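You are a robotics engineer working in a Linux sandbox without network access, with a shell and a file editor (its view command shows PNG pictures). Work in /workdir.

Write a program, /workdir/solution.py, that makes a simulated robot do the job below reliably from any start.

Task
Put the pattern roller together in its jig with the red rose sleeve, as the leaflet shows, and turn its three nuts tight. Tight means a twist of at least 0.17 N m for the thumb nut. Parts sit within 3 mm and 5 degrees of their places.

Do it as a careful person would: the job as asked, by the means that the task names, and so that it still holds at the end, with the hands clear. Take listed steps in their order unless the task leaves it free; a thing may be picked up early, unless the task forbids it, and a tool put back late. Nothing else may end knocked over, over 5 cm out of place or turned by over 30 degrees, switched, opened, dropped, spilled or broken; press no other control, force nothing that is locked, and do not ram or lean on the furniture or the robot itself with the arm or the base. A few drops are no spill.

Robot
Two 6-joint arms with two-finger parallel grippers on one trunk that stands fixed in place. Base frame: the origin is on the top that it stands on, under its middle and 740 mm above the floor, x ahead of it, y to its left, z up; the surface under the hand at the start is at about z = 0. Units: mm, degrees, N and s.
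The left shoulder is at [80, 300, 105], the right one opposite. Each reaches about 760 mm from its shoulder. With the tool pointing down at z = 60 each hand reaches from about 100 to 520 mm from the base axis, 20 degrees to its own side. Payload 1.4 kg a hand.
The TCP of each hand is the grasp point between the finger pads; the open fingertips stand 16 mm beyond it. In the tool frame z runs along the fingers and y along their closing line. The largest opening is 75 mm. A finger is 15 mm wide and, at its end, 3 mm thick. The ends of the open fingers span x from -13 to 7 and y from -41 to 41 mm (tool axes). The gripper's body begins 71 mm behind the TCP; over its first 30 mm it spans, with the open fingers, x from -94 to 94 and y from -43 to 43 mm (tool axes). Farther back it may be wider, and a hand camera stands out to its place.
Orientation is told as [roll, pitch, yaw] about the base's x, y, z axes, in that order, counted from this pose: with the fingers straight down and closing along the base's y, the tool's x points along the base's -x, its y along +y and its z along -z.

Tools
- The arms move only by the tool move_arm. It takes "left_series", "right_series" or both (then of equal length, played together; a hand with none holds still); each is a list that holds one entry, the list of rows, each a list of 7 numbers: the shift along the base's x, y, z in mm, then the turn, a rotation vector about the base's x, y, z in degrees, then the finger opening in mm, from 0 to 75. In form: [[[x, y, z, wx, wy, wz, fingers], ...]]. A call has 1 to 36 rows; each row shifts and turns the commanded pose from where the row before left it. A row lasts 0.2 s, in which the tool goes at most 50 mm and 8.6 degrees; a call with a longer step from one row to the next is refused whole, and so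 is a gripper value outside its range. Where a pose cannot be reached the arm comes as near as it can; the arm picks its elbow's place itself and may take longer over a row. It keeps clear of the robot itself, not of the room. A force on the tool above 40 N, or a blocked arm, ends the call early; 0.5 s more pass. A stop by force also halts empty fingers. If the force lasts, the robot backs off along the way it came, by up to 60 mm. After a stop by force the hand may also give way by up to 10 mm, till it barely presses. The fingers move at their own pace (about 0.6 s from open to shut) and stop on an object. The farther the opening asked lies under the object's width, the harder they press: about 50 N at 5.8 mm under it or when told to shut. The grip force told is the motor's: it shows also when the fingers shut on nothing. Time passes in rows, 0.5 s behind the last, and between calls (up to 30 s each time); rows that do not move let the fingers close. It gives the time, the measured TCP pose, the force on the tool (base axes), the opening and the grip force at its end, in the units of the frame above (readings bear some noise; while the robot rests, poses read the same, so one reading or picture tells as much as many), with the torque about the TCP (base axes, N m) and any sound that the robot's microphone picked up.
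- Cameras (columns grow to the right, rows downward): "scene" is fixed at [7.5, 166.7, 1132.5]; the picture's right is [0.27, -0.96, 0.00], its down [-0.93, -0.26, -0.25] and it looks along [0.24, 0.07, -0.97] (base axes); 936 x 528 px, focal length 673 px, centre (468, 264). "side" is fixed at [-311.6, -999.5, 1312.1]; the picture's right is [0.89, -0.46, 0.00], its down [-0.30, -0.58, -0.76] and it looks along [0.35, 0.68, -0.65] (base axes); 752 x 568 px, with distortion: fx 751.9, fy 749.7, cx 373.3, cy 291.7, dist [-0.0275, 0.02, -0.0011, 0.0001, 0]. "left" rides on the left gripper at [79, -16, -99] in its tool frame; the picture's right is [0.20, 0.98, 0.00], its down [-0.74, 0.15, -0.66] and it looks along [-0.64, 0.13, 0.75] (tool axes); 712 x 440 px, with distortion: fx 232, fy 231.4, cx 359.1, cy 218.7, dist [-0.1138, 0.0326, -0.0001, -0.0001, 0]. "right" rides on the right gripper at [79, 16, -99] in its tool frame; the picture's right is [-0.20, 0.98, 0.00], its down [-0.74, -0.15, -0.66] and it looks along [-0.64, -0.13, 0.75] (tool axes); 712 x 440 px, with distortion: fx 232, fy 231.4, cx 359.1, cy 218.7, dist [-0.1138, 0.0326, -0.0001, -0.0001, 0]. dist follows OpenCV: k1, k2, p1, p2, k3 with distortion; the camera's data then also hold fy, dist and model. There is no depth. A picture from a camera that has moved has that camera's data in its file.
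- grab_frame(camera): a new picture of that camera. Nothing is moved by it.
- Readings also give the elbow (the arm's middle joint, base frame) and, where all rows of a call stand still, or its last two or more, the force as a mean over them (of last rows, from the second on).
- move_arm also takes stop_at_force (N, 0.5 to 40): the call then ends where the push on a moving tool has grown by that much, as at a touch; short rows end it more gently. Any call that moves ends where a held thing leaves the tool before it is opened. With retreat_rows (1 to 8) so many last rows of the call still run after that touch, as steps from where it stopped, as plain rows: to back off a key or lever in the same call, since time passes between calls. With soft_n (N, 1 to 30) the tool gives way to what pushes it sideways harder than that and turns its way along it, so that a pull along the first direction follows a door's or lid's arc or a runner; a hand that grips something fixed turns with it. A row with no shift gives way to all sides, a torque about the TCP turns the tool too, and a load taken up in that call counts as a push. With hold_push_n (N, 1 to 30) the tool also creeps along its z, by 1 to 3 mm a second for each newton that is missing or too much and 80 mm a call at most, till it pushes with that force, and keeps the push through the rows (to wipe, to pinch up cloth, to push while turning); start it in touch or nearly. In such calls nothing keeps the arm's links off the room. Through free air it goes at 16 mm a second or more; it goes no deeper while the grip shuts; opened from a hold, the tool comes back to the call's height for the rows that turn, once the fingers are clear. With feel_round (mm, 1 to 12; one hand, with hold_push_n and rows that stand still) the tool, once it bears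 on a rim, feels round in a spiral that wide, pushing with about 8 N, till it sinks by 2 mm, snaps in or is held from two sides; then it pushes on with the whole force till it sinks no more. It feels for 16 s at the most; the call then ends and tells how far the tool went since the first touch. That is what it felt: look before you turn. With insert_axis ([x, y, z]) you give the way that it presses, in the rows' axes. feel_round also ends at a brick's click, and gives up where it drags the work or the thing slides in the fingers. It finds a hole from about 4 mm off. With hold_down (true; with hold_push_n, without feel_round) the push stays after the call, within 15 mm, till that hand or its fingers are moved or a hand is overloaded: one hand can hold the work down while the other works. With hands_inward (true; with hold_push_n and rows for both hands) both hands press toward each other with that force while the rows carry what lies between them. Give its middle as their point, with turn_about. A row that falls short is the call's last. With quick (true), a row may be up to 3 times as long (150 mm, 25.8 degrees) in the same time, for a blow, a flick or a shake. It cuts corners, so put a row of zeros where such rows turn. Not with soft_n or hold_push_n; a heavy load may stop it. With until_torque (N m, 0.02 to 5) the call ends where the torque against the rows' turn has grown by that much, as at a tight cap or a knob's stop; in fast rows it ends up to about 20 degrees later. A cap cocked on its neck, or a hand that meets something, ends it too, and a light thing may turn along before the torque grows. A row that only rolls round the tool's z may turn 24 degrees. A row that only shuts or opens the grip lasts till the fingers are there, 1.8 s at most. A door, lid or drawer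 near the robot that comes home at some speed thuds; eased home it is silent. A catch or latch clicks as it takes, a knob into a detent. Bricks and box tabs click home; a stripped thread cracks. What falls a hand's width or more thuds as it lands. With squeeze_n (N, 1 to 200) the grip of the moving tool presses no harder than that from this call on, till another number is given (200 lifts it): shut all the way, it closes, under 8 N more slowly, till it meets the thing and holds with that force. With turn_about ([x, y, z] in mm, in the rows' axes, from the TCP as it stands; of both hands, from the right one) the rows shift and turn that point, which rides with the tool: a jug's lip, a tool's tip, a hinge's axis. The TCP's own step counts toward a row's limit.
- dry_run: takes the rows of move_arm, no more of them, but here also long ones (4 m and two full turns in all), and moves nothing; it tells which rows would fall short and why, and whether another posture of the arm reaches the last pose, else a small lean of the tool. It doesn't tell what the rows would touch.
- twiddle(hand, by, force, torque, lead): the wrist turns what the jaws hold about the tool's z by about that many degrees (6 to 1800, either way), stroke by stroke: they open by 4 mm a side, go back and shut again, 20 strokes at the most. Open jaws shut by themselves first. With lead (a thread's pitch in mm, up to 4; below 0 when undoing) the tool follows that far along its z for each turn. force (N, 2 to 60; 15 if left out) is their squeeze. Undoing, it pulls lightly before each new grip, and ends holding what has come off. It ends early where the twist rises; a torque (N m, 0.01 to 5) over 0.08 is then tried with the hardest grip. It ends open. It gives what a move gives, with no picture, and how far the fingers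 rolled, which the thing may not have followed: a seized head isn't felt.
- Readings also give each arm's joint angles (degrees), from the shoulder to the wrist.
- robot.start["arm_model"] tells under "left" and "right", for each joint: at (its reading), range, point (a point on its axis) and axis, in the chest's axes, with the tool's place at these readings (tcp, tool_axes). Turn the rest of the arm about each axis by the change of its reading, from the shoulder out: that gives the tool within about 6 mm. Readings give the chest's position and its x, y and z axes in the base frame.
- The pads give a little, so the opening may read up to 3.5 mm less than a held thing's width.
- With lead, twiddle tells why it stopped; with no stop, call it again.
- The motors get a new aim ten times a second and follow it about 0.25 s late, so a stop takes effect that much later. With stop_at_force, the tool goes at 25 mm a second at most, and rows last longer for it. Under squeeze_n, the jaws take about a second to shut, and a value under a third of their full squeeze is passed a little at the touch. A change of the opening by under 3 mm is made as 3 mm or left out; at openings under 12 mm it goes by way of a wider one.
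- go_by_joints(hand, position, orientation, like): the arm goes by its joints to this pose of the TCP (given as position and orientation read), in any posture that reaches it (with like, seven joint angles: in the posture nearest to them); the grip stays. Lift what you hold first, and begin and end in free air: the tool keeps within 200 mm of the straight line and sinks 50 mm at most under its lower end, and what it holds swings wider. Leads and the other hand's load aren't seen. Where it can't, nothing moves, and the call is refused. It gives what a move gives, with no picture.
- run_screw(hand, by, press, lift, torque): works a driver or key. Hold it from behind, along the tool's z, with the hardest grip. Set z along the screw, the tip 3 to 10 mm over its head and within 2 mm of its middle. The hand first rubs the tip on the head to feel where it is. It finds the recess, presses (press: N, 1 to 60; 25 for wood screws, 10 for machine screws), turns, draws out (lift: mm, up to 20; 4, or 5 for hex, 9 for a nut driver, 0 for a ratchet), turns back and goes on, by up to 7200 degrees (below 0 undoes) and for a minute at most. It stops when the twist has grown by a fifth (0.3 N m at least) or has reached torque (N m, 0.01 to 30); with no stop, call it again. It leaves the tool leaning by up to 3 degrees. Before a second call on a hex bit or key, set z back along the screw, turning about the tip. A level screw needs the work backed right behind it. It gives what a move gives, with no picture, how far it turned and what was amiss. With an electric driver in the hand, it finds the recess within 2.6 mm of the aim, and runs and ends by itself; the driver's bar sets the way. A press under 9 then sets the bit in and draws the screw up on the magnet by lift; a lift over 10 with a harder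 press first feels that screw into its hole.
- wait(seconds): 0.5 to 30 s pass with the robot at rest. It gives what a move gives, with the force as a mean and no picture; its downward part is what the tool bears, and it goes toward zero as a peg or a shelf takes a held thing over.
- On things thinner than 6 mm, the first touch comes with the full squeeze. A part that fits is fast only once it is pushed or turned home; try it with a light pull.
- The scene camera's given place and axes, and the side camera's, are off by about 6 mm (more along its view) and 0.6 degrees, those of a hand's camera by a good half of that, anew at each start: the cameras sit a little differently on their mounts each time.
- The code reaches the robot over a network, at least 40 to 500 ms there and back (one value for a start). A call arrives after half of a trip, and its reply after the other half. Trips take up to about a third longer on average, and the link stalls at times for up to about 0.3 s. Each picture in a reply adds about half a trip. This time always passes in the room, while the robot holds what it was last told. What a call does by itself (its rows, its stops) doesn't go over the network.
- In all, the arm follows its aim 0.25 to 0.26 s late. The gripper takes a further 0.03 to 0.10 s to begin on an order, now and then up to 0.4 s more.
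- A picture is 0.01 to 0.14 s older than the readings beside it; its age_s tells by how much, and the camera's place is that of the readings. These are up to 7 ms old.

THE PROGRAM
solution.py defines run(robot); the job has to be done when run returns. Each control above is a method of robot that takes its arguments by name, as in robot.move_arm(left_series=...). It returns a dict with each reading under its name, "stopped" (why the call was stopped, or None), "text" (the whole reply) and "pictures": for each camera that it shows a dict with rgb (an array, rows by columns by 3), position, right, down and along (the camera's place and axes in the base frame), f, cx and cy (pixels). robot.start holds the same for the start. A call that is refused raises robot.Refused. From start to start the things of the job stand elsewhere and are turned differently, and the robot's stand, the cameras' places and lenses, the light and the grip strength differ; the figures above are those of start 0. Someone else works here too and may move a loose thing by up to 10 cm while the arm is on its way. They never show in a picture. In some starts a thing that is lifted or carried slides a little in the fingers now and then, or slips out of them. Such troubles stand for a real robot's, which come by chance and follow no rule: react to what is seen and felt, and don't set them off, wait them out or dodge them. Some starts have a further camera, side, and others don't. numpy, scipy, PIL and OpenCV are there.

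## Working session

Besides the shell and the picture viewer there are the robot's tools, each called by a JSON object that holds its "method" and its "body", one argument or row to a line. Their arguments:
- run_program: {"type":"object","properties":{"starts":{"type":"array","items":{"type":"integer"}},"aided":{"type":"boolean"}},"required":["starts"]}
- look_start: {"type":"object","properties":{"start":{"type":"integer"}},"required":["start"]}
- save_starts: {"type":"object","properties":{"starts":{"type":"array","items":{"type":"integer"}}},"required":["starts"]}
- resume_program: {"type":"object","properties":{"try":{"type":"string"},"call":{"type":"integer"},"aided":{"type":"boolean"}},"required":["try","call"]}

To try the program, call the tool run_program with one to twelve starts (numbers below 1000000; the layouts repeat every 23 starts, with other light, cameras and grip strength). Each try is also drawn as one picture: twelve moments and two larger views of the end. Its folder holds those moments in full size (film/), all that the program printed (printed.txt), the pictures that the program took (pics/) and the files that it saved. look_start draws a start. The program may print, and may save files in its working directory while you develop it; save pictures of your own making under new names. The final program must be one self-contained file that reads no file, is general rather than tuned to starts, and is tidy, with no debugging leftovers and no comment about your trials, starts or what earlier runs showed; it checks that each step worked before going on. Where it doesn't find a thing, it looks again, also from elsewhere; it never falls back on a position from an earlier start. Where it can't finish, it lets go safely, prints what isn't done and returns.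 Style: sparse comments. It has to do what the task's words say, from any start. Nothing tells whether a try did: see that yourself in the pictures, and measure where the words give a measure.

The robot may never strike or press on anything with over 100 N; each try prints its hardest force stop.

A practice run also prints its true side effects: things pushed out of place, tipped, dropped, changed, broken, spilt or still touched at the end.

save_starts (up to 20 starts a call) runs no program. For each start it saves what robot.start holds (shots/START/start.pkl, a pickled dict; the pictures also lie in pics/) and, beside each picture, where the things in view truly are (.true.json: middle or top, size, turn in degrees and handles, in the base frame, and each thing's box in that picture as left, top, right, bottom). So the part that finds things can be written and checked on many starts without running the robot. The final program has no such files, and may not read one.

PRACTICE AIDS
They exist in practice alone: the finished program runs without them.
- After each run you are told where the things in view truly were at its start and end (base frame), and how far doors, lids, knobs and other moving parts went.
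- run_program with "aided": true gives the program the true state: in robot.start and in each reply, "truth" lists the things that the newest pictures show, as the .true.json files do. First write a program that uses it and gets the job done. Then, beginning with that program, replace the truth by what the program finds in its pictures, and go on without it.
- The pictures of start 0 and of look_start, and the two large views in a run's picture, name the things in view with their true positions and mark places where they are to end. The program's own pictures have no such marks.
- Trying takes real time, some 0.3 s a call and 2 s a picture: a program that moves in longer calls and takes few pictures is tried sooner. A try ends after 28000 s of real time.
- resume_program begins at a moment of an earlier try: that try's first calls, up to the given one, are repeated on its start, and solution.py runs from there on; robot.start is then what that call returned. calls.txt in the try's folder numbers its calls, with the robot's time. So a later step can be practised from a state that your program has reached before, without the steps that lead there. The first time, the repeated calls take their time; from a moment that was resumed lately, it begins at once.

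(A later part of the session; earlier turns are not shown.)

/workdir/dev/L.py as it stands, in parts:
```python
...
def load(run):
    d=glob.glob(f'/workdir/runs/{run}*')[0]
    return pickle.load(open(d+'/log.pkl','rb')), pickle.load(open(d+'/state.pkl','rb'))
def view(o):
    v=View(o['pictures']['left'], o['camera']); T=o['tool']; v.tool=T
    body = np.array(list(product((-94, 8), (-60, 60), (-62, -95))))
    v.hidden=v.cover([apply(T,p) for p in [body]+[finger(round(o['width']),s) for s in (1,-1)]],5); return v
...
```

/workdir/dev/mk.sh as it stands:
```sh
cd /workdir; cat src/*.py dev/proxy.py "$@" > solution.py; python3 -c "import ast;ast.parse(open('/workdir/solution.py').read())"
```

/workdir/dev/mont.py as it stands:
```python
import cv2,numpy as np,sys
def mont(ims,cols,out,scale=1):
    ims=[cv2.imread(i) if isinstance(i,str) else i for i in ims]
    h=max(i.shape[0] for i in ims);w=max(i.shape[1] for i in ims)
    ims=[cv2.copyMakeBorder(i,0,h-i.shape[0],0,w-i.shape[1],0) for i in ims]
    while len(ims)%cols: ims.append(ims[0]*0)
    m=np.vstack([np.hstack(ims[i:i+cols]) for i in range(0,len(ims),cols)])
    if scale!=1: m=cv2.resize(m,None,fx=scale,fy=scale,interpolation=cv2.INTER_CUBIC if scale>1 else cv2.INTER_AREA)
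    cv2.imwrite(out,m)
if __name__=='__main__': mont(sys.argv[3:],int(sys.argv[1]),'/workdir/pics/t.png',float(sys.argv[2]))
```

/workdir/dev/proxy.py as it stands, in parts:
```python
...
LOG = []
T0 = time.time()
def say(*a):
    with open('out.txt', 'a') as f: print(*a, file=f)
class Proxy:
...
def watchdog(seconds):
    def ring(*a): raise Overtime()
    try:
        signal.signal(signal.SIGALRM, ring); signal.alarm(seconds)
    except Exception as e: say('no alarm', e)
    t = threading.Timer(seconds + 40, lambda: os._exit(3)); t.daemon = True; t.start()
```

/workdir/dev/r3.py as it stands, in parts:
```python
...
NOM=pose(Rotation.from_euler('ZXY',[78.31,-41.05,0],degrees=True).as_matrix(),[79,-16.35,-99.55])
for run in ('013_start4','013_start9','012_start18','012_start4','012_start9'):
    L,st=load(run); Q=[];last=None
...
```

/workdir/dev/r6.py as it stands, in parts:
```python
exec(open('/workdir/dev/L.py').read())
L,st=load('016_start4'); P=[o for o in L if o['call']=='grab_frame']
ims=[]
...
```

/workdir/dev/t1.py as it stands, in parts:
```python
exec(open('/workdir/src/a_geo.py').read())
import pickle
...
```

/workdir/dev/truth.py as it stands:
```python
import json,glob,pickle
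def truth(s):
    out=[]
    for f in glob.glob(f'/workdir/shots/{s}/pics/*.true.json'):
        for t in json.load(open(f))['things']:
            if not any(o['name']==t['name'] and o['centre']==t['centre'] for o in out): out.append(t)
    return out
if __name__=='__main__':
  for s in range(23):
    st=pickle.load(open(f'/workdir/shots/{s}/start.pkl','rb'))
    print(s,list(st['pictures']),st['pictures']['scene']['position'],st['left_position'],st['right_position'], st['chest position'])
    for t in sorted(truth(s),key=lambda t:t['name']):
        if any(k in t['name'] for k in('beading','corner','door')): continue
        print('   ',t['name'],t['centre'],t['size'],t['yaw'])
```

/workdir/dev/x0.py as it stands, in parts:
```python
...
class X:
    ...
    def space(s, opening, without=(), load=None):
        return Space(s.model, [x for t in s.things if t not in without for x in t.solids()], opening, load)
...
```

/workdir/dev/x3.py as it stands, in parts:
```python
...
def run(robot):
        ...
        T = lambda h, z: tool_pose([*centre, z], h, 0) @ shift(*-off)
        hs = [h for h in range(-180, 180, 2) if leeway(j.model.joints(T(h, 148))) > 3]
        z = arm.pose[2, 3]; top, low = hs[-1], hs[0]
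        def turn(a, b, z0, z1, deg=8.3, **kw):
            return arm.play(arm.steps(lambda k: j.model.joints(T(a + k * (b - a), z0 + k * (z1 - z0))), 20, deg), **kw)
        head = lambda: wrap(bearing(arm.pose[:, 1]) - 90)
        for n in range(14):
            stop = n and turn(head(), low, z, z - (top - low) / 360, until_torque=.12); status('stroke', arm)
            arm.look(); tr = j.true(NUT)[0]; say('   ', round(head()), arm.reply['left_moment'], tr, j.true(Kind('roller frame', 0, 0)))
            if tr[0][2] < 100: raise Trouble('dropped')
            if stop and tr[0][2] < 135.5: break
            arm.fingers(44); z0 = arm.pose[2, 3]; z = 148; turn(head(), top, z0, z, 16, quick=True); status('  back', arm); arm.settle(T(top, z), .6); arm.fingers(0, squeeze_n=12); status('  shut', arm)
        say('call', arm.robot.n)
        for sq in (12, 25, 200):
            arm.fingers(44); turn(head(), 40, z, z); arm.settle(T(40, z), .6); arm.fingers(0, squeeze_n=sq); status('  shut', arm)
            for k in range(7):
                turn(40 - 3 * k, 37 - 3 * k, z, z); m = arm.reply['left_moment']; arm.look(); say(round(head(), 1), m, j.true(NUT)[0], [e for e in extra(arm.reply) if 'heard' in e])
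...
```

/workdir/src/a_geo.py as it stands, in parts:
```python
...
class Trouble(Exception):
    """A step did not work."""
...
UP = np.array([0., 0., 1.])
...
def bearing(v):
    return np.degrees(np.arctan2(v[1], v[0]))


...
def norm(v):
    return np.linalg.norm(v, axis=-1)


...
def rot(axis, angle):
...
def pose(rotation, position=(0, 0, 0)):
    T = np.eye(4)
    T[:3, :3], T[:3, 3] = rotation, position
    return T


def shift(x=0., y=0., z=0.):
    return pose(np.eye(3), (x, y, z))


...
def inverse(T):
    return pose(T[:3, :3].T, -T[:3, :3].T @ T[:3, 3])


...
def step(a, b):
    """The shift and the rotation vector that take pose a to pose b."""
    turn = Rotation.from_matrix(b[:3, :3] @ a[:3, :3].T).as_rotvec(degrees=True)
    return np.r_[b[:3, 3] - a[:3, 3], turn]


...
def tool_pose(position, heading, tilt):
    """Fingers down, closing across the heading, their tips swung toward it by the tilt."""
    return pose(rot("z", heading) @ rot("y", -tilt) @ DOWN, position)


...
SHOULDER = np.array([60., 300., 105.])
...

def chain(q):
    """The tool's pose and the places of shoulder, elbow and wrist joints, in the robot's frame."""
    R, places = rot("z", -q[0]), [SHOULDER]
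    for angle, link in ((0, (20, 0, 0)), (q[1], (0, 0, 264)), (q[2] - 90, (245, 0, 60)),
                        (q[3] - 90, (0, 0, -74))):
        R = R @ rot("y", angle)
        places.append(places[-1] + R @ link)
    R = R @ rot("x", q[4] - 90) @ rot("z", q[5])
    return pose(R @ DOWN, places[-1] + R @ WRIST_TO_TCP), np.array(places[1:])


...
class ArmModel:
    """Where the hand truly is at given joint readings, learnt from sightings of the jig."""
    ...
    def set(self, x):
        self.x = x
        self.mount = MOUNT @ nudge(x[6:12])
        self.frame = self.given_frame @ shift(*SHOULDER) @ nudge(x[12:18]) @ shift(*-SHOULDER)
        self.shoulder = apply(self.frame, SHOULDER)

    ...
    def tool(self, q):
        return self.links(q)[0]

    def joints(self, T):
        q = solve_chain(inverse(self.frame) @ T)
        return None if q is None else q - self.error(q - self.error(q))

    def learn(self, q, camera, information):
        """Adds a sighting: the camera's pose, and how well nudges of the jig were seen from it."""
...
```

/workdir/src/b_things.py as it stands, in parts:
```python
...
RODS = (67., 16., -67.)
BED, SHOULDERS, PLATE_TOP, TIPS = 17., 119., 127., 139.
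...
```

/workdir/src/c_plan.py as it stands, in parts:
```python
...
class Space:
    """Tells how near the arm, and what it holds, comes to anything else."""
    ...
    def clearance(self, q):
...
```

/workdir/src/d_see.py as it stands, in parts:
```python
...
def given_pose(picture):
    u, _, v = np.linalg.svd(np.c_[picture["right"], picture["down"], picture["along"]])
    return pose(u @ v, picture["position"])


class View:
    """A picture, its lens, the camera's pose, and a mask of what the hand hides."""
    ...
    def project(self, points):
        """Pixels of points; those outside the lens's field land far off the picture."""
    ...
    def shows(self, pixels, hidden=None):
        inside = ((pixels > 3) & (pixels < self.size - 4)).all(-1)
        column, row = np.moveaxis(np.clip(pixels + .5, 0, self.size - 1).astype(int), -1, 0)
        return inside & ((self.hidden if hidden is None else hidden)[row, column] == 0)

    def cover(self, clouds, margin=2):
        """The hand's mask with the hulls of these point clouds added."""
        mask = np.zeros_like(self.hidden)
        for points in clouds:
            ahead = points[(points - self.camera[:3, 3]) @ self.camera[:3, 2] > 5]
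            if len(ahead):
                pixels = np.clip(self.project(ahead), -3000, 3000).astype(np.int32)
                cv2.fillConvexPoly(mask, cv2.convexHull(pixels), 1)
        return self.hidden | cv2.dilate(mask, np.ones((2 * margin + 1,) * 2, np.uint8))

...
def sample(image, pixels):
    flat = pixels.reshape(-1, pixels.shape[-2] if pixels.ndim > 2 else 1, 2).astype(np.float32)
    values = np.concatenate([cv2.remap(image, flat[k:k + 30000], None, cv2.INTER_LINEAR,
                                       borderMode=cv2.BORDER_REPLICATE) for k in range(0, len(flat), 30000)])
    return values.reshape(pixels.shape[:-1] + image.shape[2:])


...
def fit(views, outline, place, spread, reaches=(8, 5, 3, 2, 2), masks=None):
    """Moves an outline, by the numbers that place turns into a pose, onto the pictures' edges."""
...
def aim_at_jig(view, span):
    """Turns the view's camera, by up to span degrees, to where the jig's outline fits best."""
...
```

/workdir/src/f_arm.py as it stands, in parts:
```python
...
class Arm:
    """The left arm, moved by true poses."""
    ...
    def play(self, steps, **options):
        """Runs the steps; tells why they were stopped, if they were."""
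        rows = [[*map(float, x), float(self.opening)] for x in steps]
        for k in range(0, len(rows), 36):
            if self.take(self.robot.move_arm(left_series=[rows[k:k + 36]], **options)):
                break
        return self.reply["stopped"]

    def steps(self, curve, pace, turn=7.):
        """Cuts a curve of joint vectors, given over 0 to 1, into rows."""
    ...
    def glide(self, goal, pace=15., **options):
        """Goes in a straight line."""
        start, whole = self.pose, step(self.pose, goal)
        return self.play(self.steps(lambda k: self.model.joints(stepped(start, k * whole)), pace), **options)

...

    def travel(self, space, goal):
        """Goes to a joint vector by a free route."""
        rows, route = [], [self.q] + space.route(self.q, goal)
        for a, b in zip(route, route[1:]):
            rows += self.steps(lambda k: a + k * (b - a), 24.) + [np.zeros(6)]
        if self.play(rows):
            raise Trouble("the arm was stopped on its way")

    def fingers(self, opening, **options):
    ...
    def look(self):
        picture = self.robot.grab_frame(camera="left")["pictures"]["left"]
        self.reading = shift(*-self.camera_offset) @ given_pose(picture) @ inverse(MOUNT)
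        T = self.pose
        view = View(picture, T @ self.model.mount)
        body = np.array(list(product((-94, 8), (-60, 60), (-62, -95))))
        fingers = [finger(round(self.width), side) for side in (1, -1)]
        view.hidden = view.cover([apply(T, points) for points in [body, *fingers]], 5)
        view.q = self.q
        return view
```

View /workdir/pics/t.png

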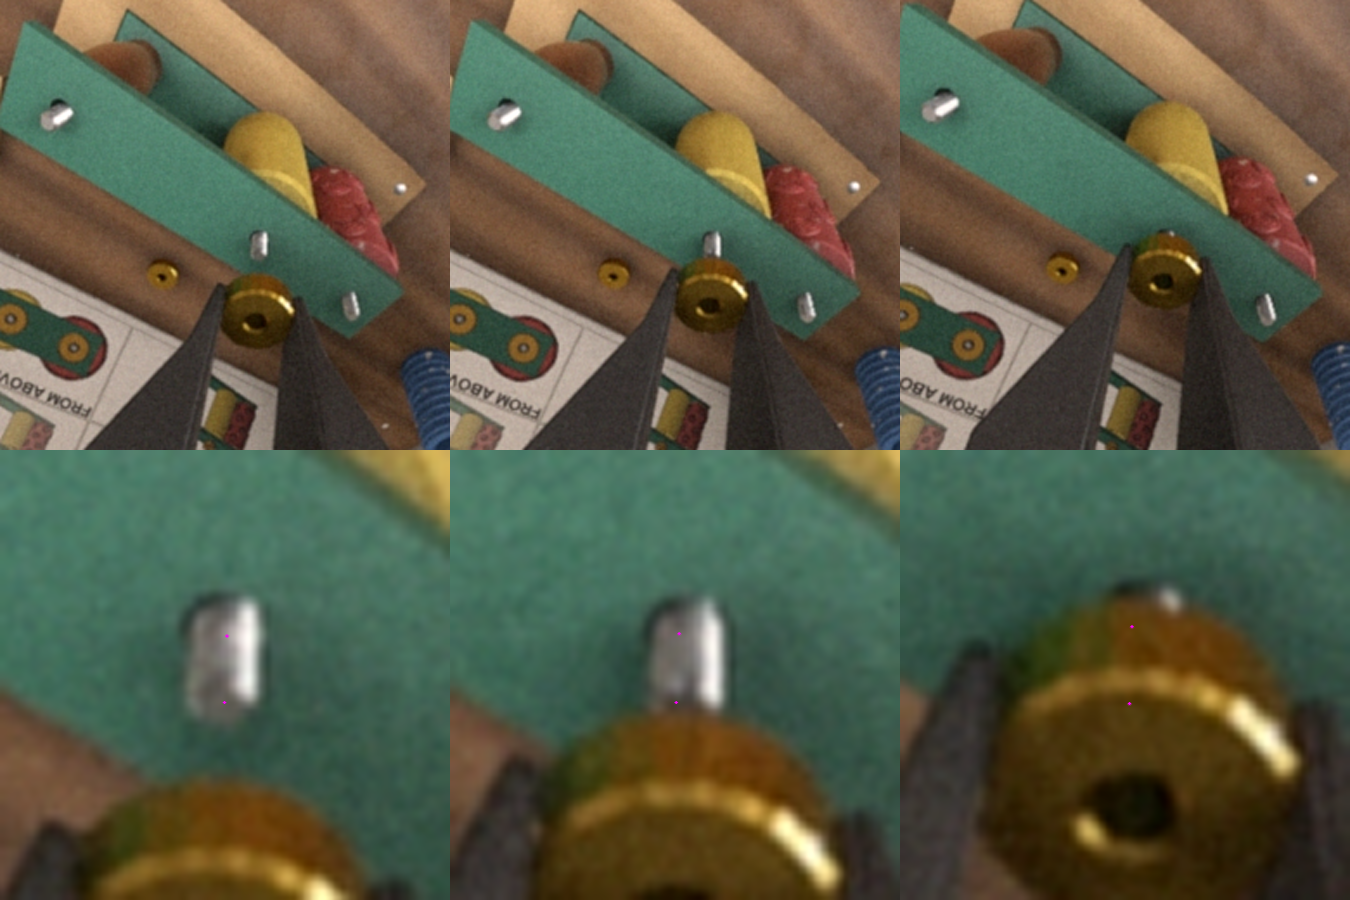

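```bash
cd /workdir; cat > dev/r7.py <<'E'
exec(open('/workdir/dev/L.py').read())
from truth import truth
ims=[]
for s in range(23):
    st=pickle.load(open(f'/workdir/shots/{s}/start.pkl','rb')); p=st['pictures']['scene']; v=View(p,given_pose(p))
    j=[t for t in truth(s) if t['name']=='roller frame'][0]['centre']
    X,Y=np.meshgrid(np.arange(560,-20,-2.5),np.arange(j[1]+420,j[1]-420,-2.5),indexing='ij')
    im=np.clip(sample(v.image,v.project(np.stack([X,Y,0*X+10],-1))),0,255).astype('uint8')[...,::-1].copy(); cv2.putText(im,str(s),(4,16),0,.6,(255,255,255),2); ims.append(im)
mont(ims,5,'/workdir/pics/t.png')
L,st=load('013_start9'); P=[o for o in L if o['call']=='grab_frame'][:10]
mont([o['pictures']['left']['rgb'][...,::-1].copy() for o in P][:9],3,'/workdir/pics/u.png',.7)
E
python3 dev/r7.py
```

```text
(no output)
```

View /workdir/pics/t.png

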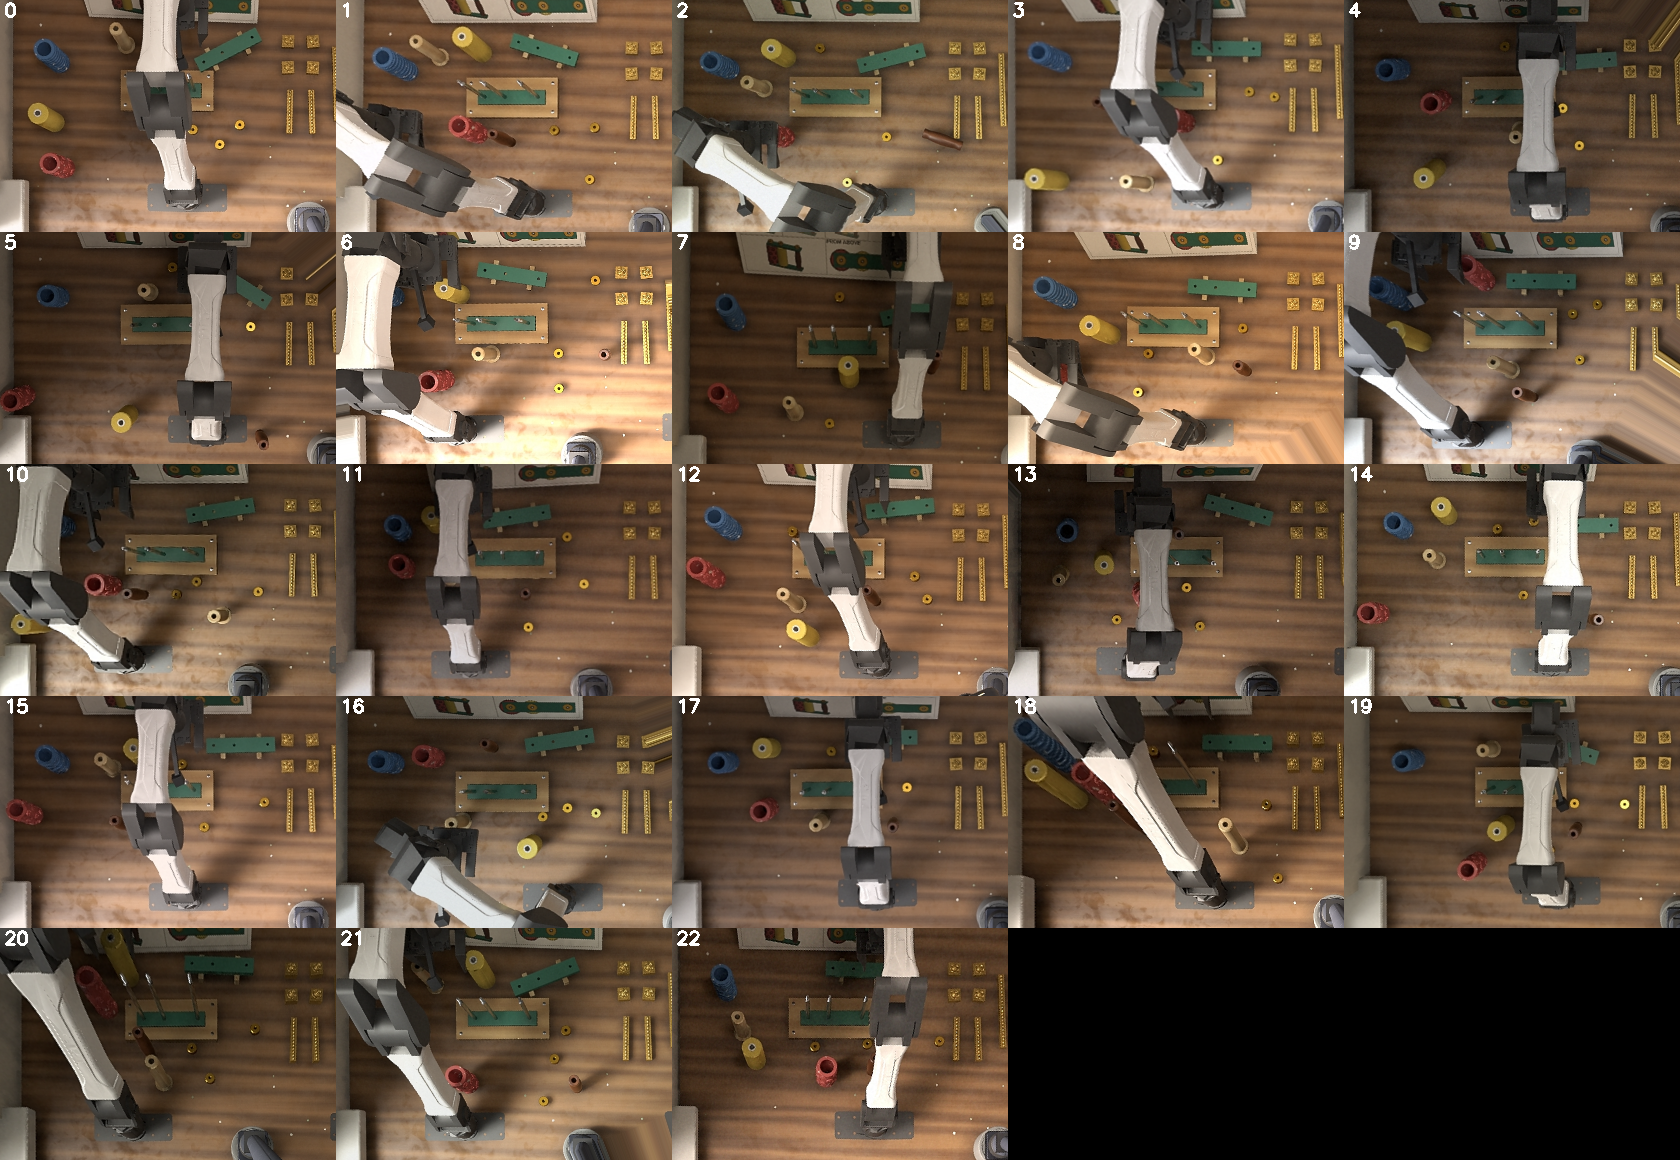

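View /workdir/pics/u.png

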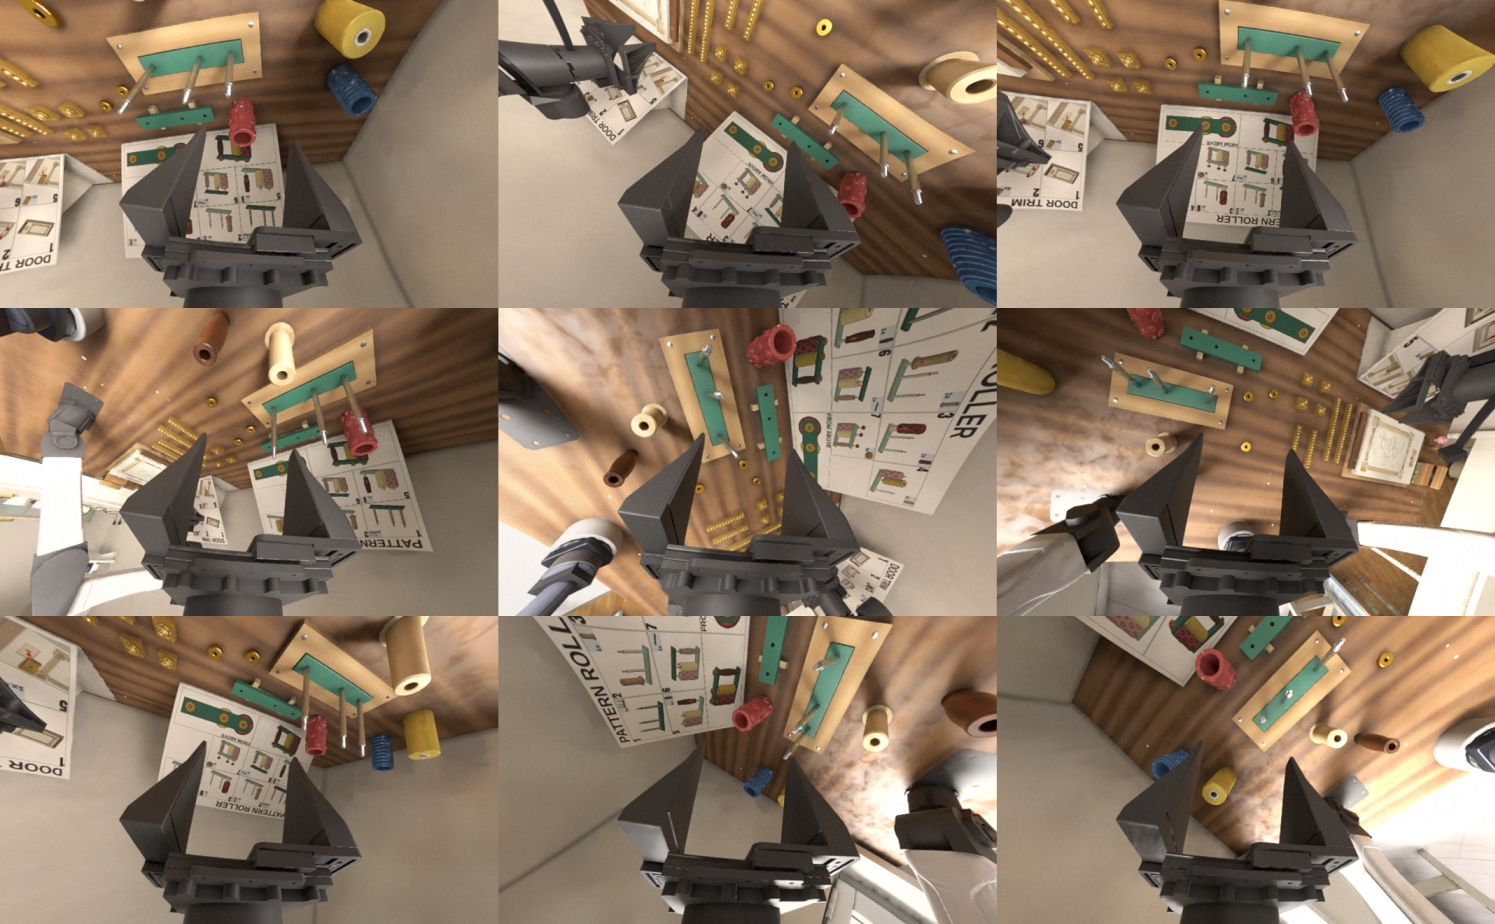

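```bash
cd /workdir; cat > src/e_find.py <<'E'
# ---------------------------------------------------------------- finding things

CELL = 2.


def grid(xs, ys, cell=CELL):
    X, Y = np.meshgrid(np.arange(*xs, cell), np.arange(*ys, cell))
    return np.stack([X, Y, 0 * X], -1)


def peaks(score, count):
    tops = np.argwhere(score == cv2.dilate(score, np.ones((11, 11), np.uint8)))
    return [tuple(cell) for cell in tops[np.argsort(-score[tuple(tops.T)])[:count]]]


def bars(image, length, width, angles, count):
    """Cells and directions at which a bar of this size stands out most from what is round it."""
    half = (length / 2 + 12) // CELL * CELL
    around, scores = grid((-half, half + 1), (-half, half + 1)), []
    for angle in angles:
        along, across = np.abs(around @ rot("z", angle))[..., :2].transpose(2, 0, 1)
        beyond = np.maximum(along - length / 2, across - width / 2)
        inner, outer = beyond < 0, (beyond > 1) & (beyond < 12)
        scores.append(cv2.filter2D(image, -1, inner / inner.sum() - outer / outer.sum()))
    scores = np.array(scores)
    return [(cell, angles[scores[(slice(None), *cell)].argmax()]) for cell in peaks(scores.max(0), count)]


def locate_camera(view, span):
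    """Puts the view's camera where the jig says it is."""
    aim_at_jig(view, span)
    for reaches in ((8, 5, 3, 2, 2), (4, 3, 2, 2)):
        found = fit([view], jig_outline, nudge, [8, 8, 8, 3, 3, 3], reaches)
        view.camera = inverse(found.pose) @ view.camera
    return found


def find_jig(view):
    """Where the jig stands in the frame that the view's camera is told in, if the view shows it."""
    points, given = grid((100, 560), (-50, 700)) + BED * UP, view.camera
    pixels = view.project(points)
    colours = sample(view.image, pixels)
    green = np.clip((colours[..., 1] - colours[..., 0]) / (colours.mean(-1) + 20), 0, .2) * view.shows(pixels)
    share, place = .55, None
    for cell, angle in bars(green.astype(np.float32), 170, 36, np.arange(81, 100, 3), 3):
        view.camera = inverse(pose(rot("z", angle - 90), points[cell] - BED * UP)) @ given
        found = locate_camera(view, 3)
        say(' jig', points[cell], angle, found.count, round(found.share, 2), given[:3, 3] - view.camera[:3, 3])  #D
        if found.share > share and found.count > 200:
            share, place = found.share, (given[:3, 3] - view.camera[:3, 3]) * [1, 1, 0]
    return place

E
cat > src/f_scout.py <<'E'
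# ---------------------------------------------------------------- looking round

WORK_AREA = (-330, 166), (-330, 380)


class Scout:
    """Finds the jig, learns the arm's errors from it, and surveys the table."""

    def __init__(self, robot):
        self.model = ArmModel(np.eye(4))
        self.arm = Arm(robot, self.model)
        self.things = []
        self.lens, self.lookouts = None, []

    def orient(self):
        arm, model = self.arm, self.model
        x, y, z = arm.pose[:3, 3]
        arm.glide(tool_pose([x, y, max(z, 150)], bearing(-arm.pose[:, 0]), 6))
        arm.glide(tool_pose([x, y, 235], bearing([x, y] - SHOULDER[:2]), 27))
        for heading, reach in ((5, 200), (-20, 200), (30, 200), (5, 260), (5, 170)):
            arm.swing([model.joints(tool_pose(SHOULDER + rot("z", heading) @ [reach, 0, 125], heading, 18))])
            self.lens = arm.look()
            place = find_jig(self.lens)
            if place is not None:
                model.given_frame = shift(*-place)
                model.set(model.x)
                return
        raise Trouble("can't find the jig")

    def find_lookouts(self):
        """Postures high over all the parts, from which the hand's camera looks at the table."""
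        above, chance = Space(self.model, [], 75, floor=TIPS), np.random.default_rng(1)
        postures = chance.uniform([-95, -25, 60, 62, 60, -112], [80, 30, 115, 86, 120, 112], (5000, 6))
        self.lookouts = np.array([q for q in postures if above.clearance(q) > 25])

    def sees(self, q, points):
        self.lens.camera = self.model.tool(q) @ self.model.mount
        return self.lens.quality(points)

    def tour(self, postures, span=0):
        """Takes a picture from each posture; with a span, each one also teaches the arm's model."""
        views, postures = [], list(postures)
        while postures:
            q = postures.pop(int(norm((np.array(postures) - self.arm.q) * SWAY).argmin()))
            self.arm.travel(Space(self.model, [], 75, floor=TIPS), q)
            views.append(self.arm.look())
            if span:
                found = locate_camera(views[-1], span if len(self.model.sightings) < 3 else 3)
                say('cal', found.count, round(found.share, 2), step(np.eye(4), self.arm.pose @ self.model.mount @ inverse(views[-1].camera)))  #D
                if found.share > .55 and found.count > 150:
                    self.model.learn(self.arm.q, views[-1].camera, found.information)
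                else:
                    views.pop()
        return views

    def calibrate(self):
        self.find_lookouts()
        marks = np.array([*product((-50, 50), (-115, 115), [BED]), *product([0], RODS, [TIPS])])
        postures = np.array([q for q in self.lookouts if self.sees(q, marks).min() > .05])
        if len(postures) < 10:
            raise Trouble("can't get the jig into view")
        views, chosen = [], [norm((postures - self.arm.q) * SWAY).argmin()]
        for count in (9, 4, 4):
            for _ in range(count):
                chosen.append(norm((postures[:, None] - postures[chosen]) * SWAY).min(1).argmax())
            views += self.tour(postures[chosen[-count - (not views):]], 8)
            if len(views) >= 8:
                say('views', len(self.lookouts), len(postures), self.model.x)  #D
                return views
        raise Trouble("can't make out the jig")

    def look_round(self, points, views=(), most=7):
        """Adds views till each of the points is well seen from several sides."""
        seen = np.zeros(len(points)) + sum(view.quality(points) for view in views)
        postures, chosen = self.lookouts[np.random.default_rng(len(views)).permutation(len(self.lookouts))[:700]], []
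        quality = np.array([self.sees(q, points) for q in postures])
        for _ in range(most):
            gains = (np.exp(-seen) - np.exp(-seen - quality)).mean(1)
            if gains.max() < .012 and len(chosen) + len(views) >= 4:
                break
            chosen.append(postures[gains.argmax()])
            seen += quality[gains.argmax()]
            quality[norm((postures - chosen[-1]) * SWAY) < 30] = 0
        say('round', len(chosen), np.percentile(seen, [0, 2, 10, 50]))  #D
        return [*views, *self.tour(chosen)]

E
python3 - <<'E'
s=open('src/f_arm.py').read()
s=s.replace('''    def travel(self, space, goal):
        """Goes to a joint vector by a free route."""
        rows, route = [], [self.q] + space.route(self.q, goal)
        for a, b in zip(route, route[1:]):
            rows += self.steps(lambda k: a + k * (b - a), 24.) + [np.zeros(6)]
        if self.play(rows):
            raise Trouble("the arm was stopped on its way")
''','''    def swing(self, route):
        """Goes through some joint vectors."""
        rows = []
        for a, b in zip([self.q, *route], route):
            rows += self.steps(lambda k: a + k * (b - a), 24.) + [np.zeros(6)]
        if self.play(rows):
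            raise Trouble("the arm was stopped on its way")

    def travel(self, space, goal):
        self.swing(space.route(self.q, goal))
''').replace("        view.q = self.q\n","")
open('src/f_arm.py','w').write(s)
s=open('src/d_see.py').read()
s=s.replace('''    def cover(self''','''    def quality(self, points):
        """From 0 to 1: how well the table at these points is seen, from near and from above."""
        sight = self.camera[:3, 3] - points
        distance = norm(sight)
        steep = np.clip((sight[..., 2] / distance - .4) / .4, 0, 1)
        return self.shows(self.project(points)) * steep * np.minimum(330 / distance, 1) ** 2

    def cover(self''')
open('src/d_see.py','w').write(s)
s=open('src/a_geo.py').read()
s=s.replace('''

def chain(q):''','''
SWAY = np.array([1.5, 1., 1., 1., 1., .4])


def chain(q):''',1).replace("118.])\n\nSWAY","118.])\nSWAY")
open('src/a_geo.py','w').write(s)
E
cat > dev/y0.py <<'E'
_look = Arm.look
def look(a):
    v = _look(a); LOG[-1].update(camera=v.camera, tool=a.pose, width=a.width, tag='look', q=a.q); return v
Arm.look = look
E
cat > dev/y1.py <<'E'
def run(robot):
    watchdog(400); robot = Proxy(robot); views = []; s = Scout(robot)
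    try:
        s.orient(); say('t', s.arm.reply['time'], time.time() - T0, time.process_time()); views = s.calibrate(); say('t', s.arm.reply['time'], time.time() - T0, time.process_time())
        pts = grid(*WORK_AREA, 35).reshape(-1, 3); pts = pts[(norm((pts - s.model.shoulder)[:, :2]) > 75) & (norm(pts - s.model.frame[:3, 3]) > 110)]
        views = s.look_round(pts, views); say('t', s.arm.reply['time'], time.time() - T0, time.process_time())
    except BaseException:
        import traceback; say(traceback.format_exc()[-600:])
    pickle.dump(dict(views=[(v.image.astype('uint8'), v.camera, v.hidden) for v in views], frame=s.model.frame, given=s.model.given_frame, x=s.model.x, pic={k: v for k, v in robot.start['pictures']['left'].items() if k != 'rgb'}), open('views.pkl', 'wb'))
E
cat > dev/r8.py <<'E'
exec(open('/workdir/dev/L.py').read()); say=print
import time
for run in ('013_start9','013_start4','012_start18'):
    L,st=load(run); P=[o for o in L if o['call']=='grab_frame'][:10]
    for o in P[:3]:
        v=view(o); v.camera=shift(*st['jig'])@v.camera; t=time.time(); print(find_jig(v),time.time()-t)
for jig in ((325,200),(325,450),(275,450)):
    s=Scout.__new__(Scout); s.model=ArmModel(shift(-jig[0],-jig[1])); s.lens=v; t=time.time(); s.find_lookouts()
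    marks = np.array([*product((-50, 50), (-115, 115), [BED]), *product([0], RODS, [TIPS])])
    print(len(s.lookouts),sum(s.sees(q,marks).min()>.05 for q in s.lookouts),time.time()-t)
m=ArmModel(np.eye(4))
for heading, reach in ((5, 200), (-20, 200), (30, 200), (5, 260), (5, 170)): print(m.joints(tool_pose(SHOULDER + rot("z", heading) @ [reach, 0, 125], heading, 18)))
E
python3 dev/r8.py
```

```text
 jig [332. 180.  17.] 93 570 0.86 [326.41 196.37  -1.38]
 jig [458.  82.  17.] 96 212 0.43 [397.69  79.46  -9.8 ]
 jig [456. 102.  17.] 96 261 0.53 [415.92 122.95 -14.43]
[326.41 196.37  -0.  ] 0.19423985481262207
 jig [326. 200.  17.] 90 614 0.93 [325.65 203.7    1.68]
 jig [438. 120.  17.] 93 177 0.44 [394.56 130.76 -16.8 ]
 jig [558. -50.  17.] 87 148 0.26 [577.89 -26.38  13.84]
[325.65 203.7    0.  ] 0.20359206199645996
 jig [324. 200.  17.] 90 593 0.92 [324.34 197.45  -1.88]
 jig [440. 120.  17.] 90 272 0.43 [393.64  90.66 -22.04]
 jig [436. 544.  17.] 81 117 0.18 [388.81 573.66  12.82]
[324.34 197.45  -0.  ] 0.22114920616149902
 jig [332. 394.  17.] 90 597 0.91 [319.36 393.31   7.07]
 jig [426. 208.  17.] 93 248 0.38 [365.51 203.42  -9.37]
 jig [410. 686.  17.] 81 213 0.32 [335.1  686.01 -32.46]
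[319.36 393.31   0.  ] 0.20977997779846191
 jig [332. 408.  17.] 90 608 0.93 [330.12 404.91  -0.46]
 jig [406. 698.  17.] 90 83 0.29 [419.84 697.87  -0.12]
 jig [406. 670.  17.] 90 86 0.31 [416.63 672.38   2.19]
[330.12 404.91  -0.  ] 0.17952466011047363
 jig [328. 400.  17.] 90 539 0.91 [326.75 399.51  -1.98]
 jig [398. 690.  17.] 87 174 0.27 [365.62 704.11   0.53]
 jig [408. 334.  17.] 90 102 0.2 [397.74 328.07  -5.7 ]
[326.75 399.51  -0.  ] 0.20263385772705078
 jig [408. 232.  17.] 90 204 0.31 [381.31 208.67 -15.15]
 jig [308. 398.  17.] 90 584 0.89 [324.24 402.66   7.61]
 jig [528. 302.  17.] 90 152 0.27 [528.98 310.59  -3.73]
[324.24 402.66   0.  ] 0.20425963401794434
 jig [320. 402.  17.] 90 588 0.89 [326.16 402.37  -4.44]
 jig [426. 240.  17.] 90 314 0.53 [384.   212.04 -47.38]
 jig [558. 316.  17.] 90 184 0.36 [542.21 336.13 -13.17]
[326.16 402.37  -0.  ] 0.19853854179382324
 jig [436. 236.  17.] 90 193 0.48 [408.59 224.5    8.63]
 jig [330. 402.  17.] 90 550 0.91 [330.59 401.44   2.72]
 jig [558. 316.  17.] 90 201 0.34 [562.63 326.88  -5.31]
[330.59 401.44   0.  ] 0.19176101684570312
1595 96 1.9662830829620361
2345 108 2.0180580615997314
2341 88 2.0308635234832764
[ -5.   -16.98  93.72  85.26  90.     0.  ]
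[ 20.   -16.98  93.72  85.26  90.     0.  ]
[-30.   -16.98  93.72  85.26  90.    -0.  ]
[-5.   -4.82 84.23 82.59 90.    0.  ]
[ -5.   -22.78  97.18  87.6   90.     0.  ]
```

```bash
cd /workdir; sed -i 's/share, place = .55, None/share, place = .65, None/' src/e_find.py; sed -i 's/found.share > .55 and/found.share > .6 and/; s/(5, 260), (5, 170))/(5, 260), (45, 230))/' src/f_scout.py; sh dev/mk.sh dev/y0.py dev/y1.py
```

```text
(no output)
```

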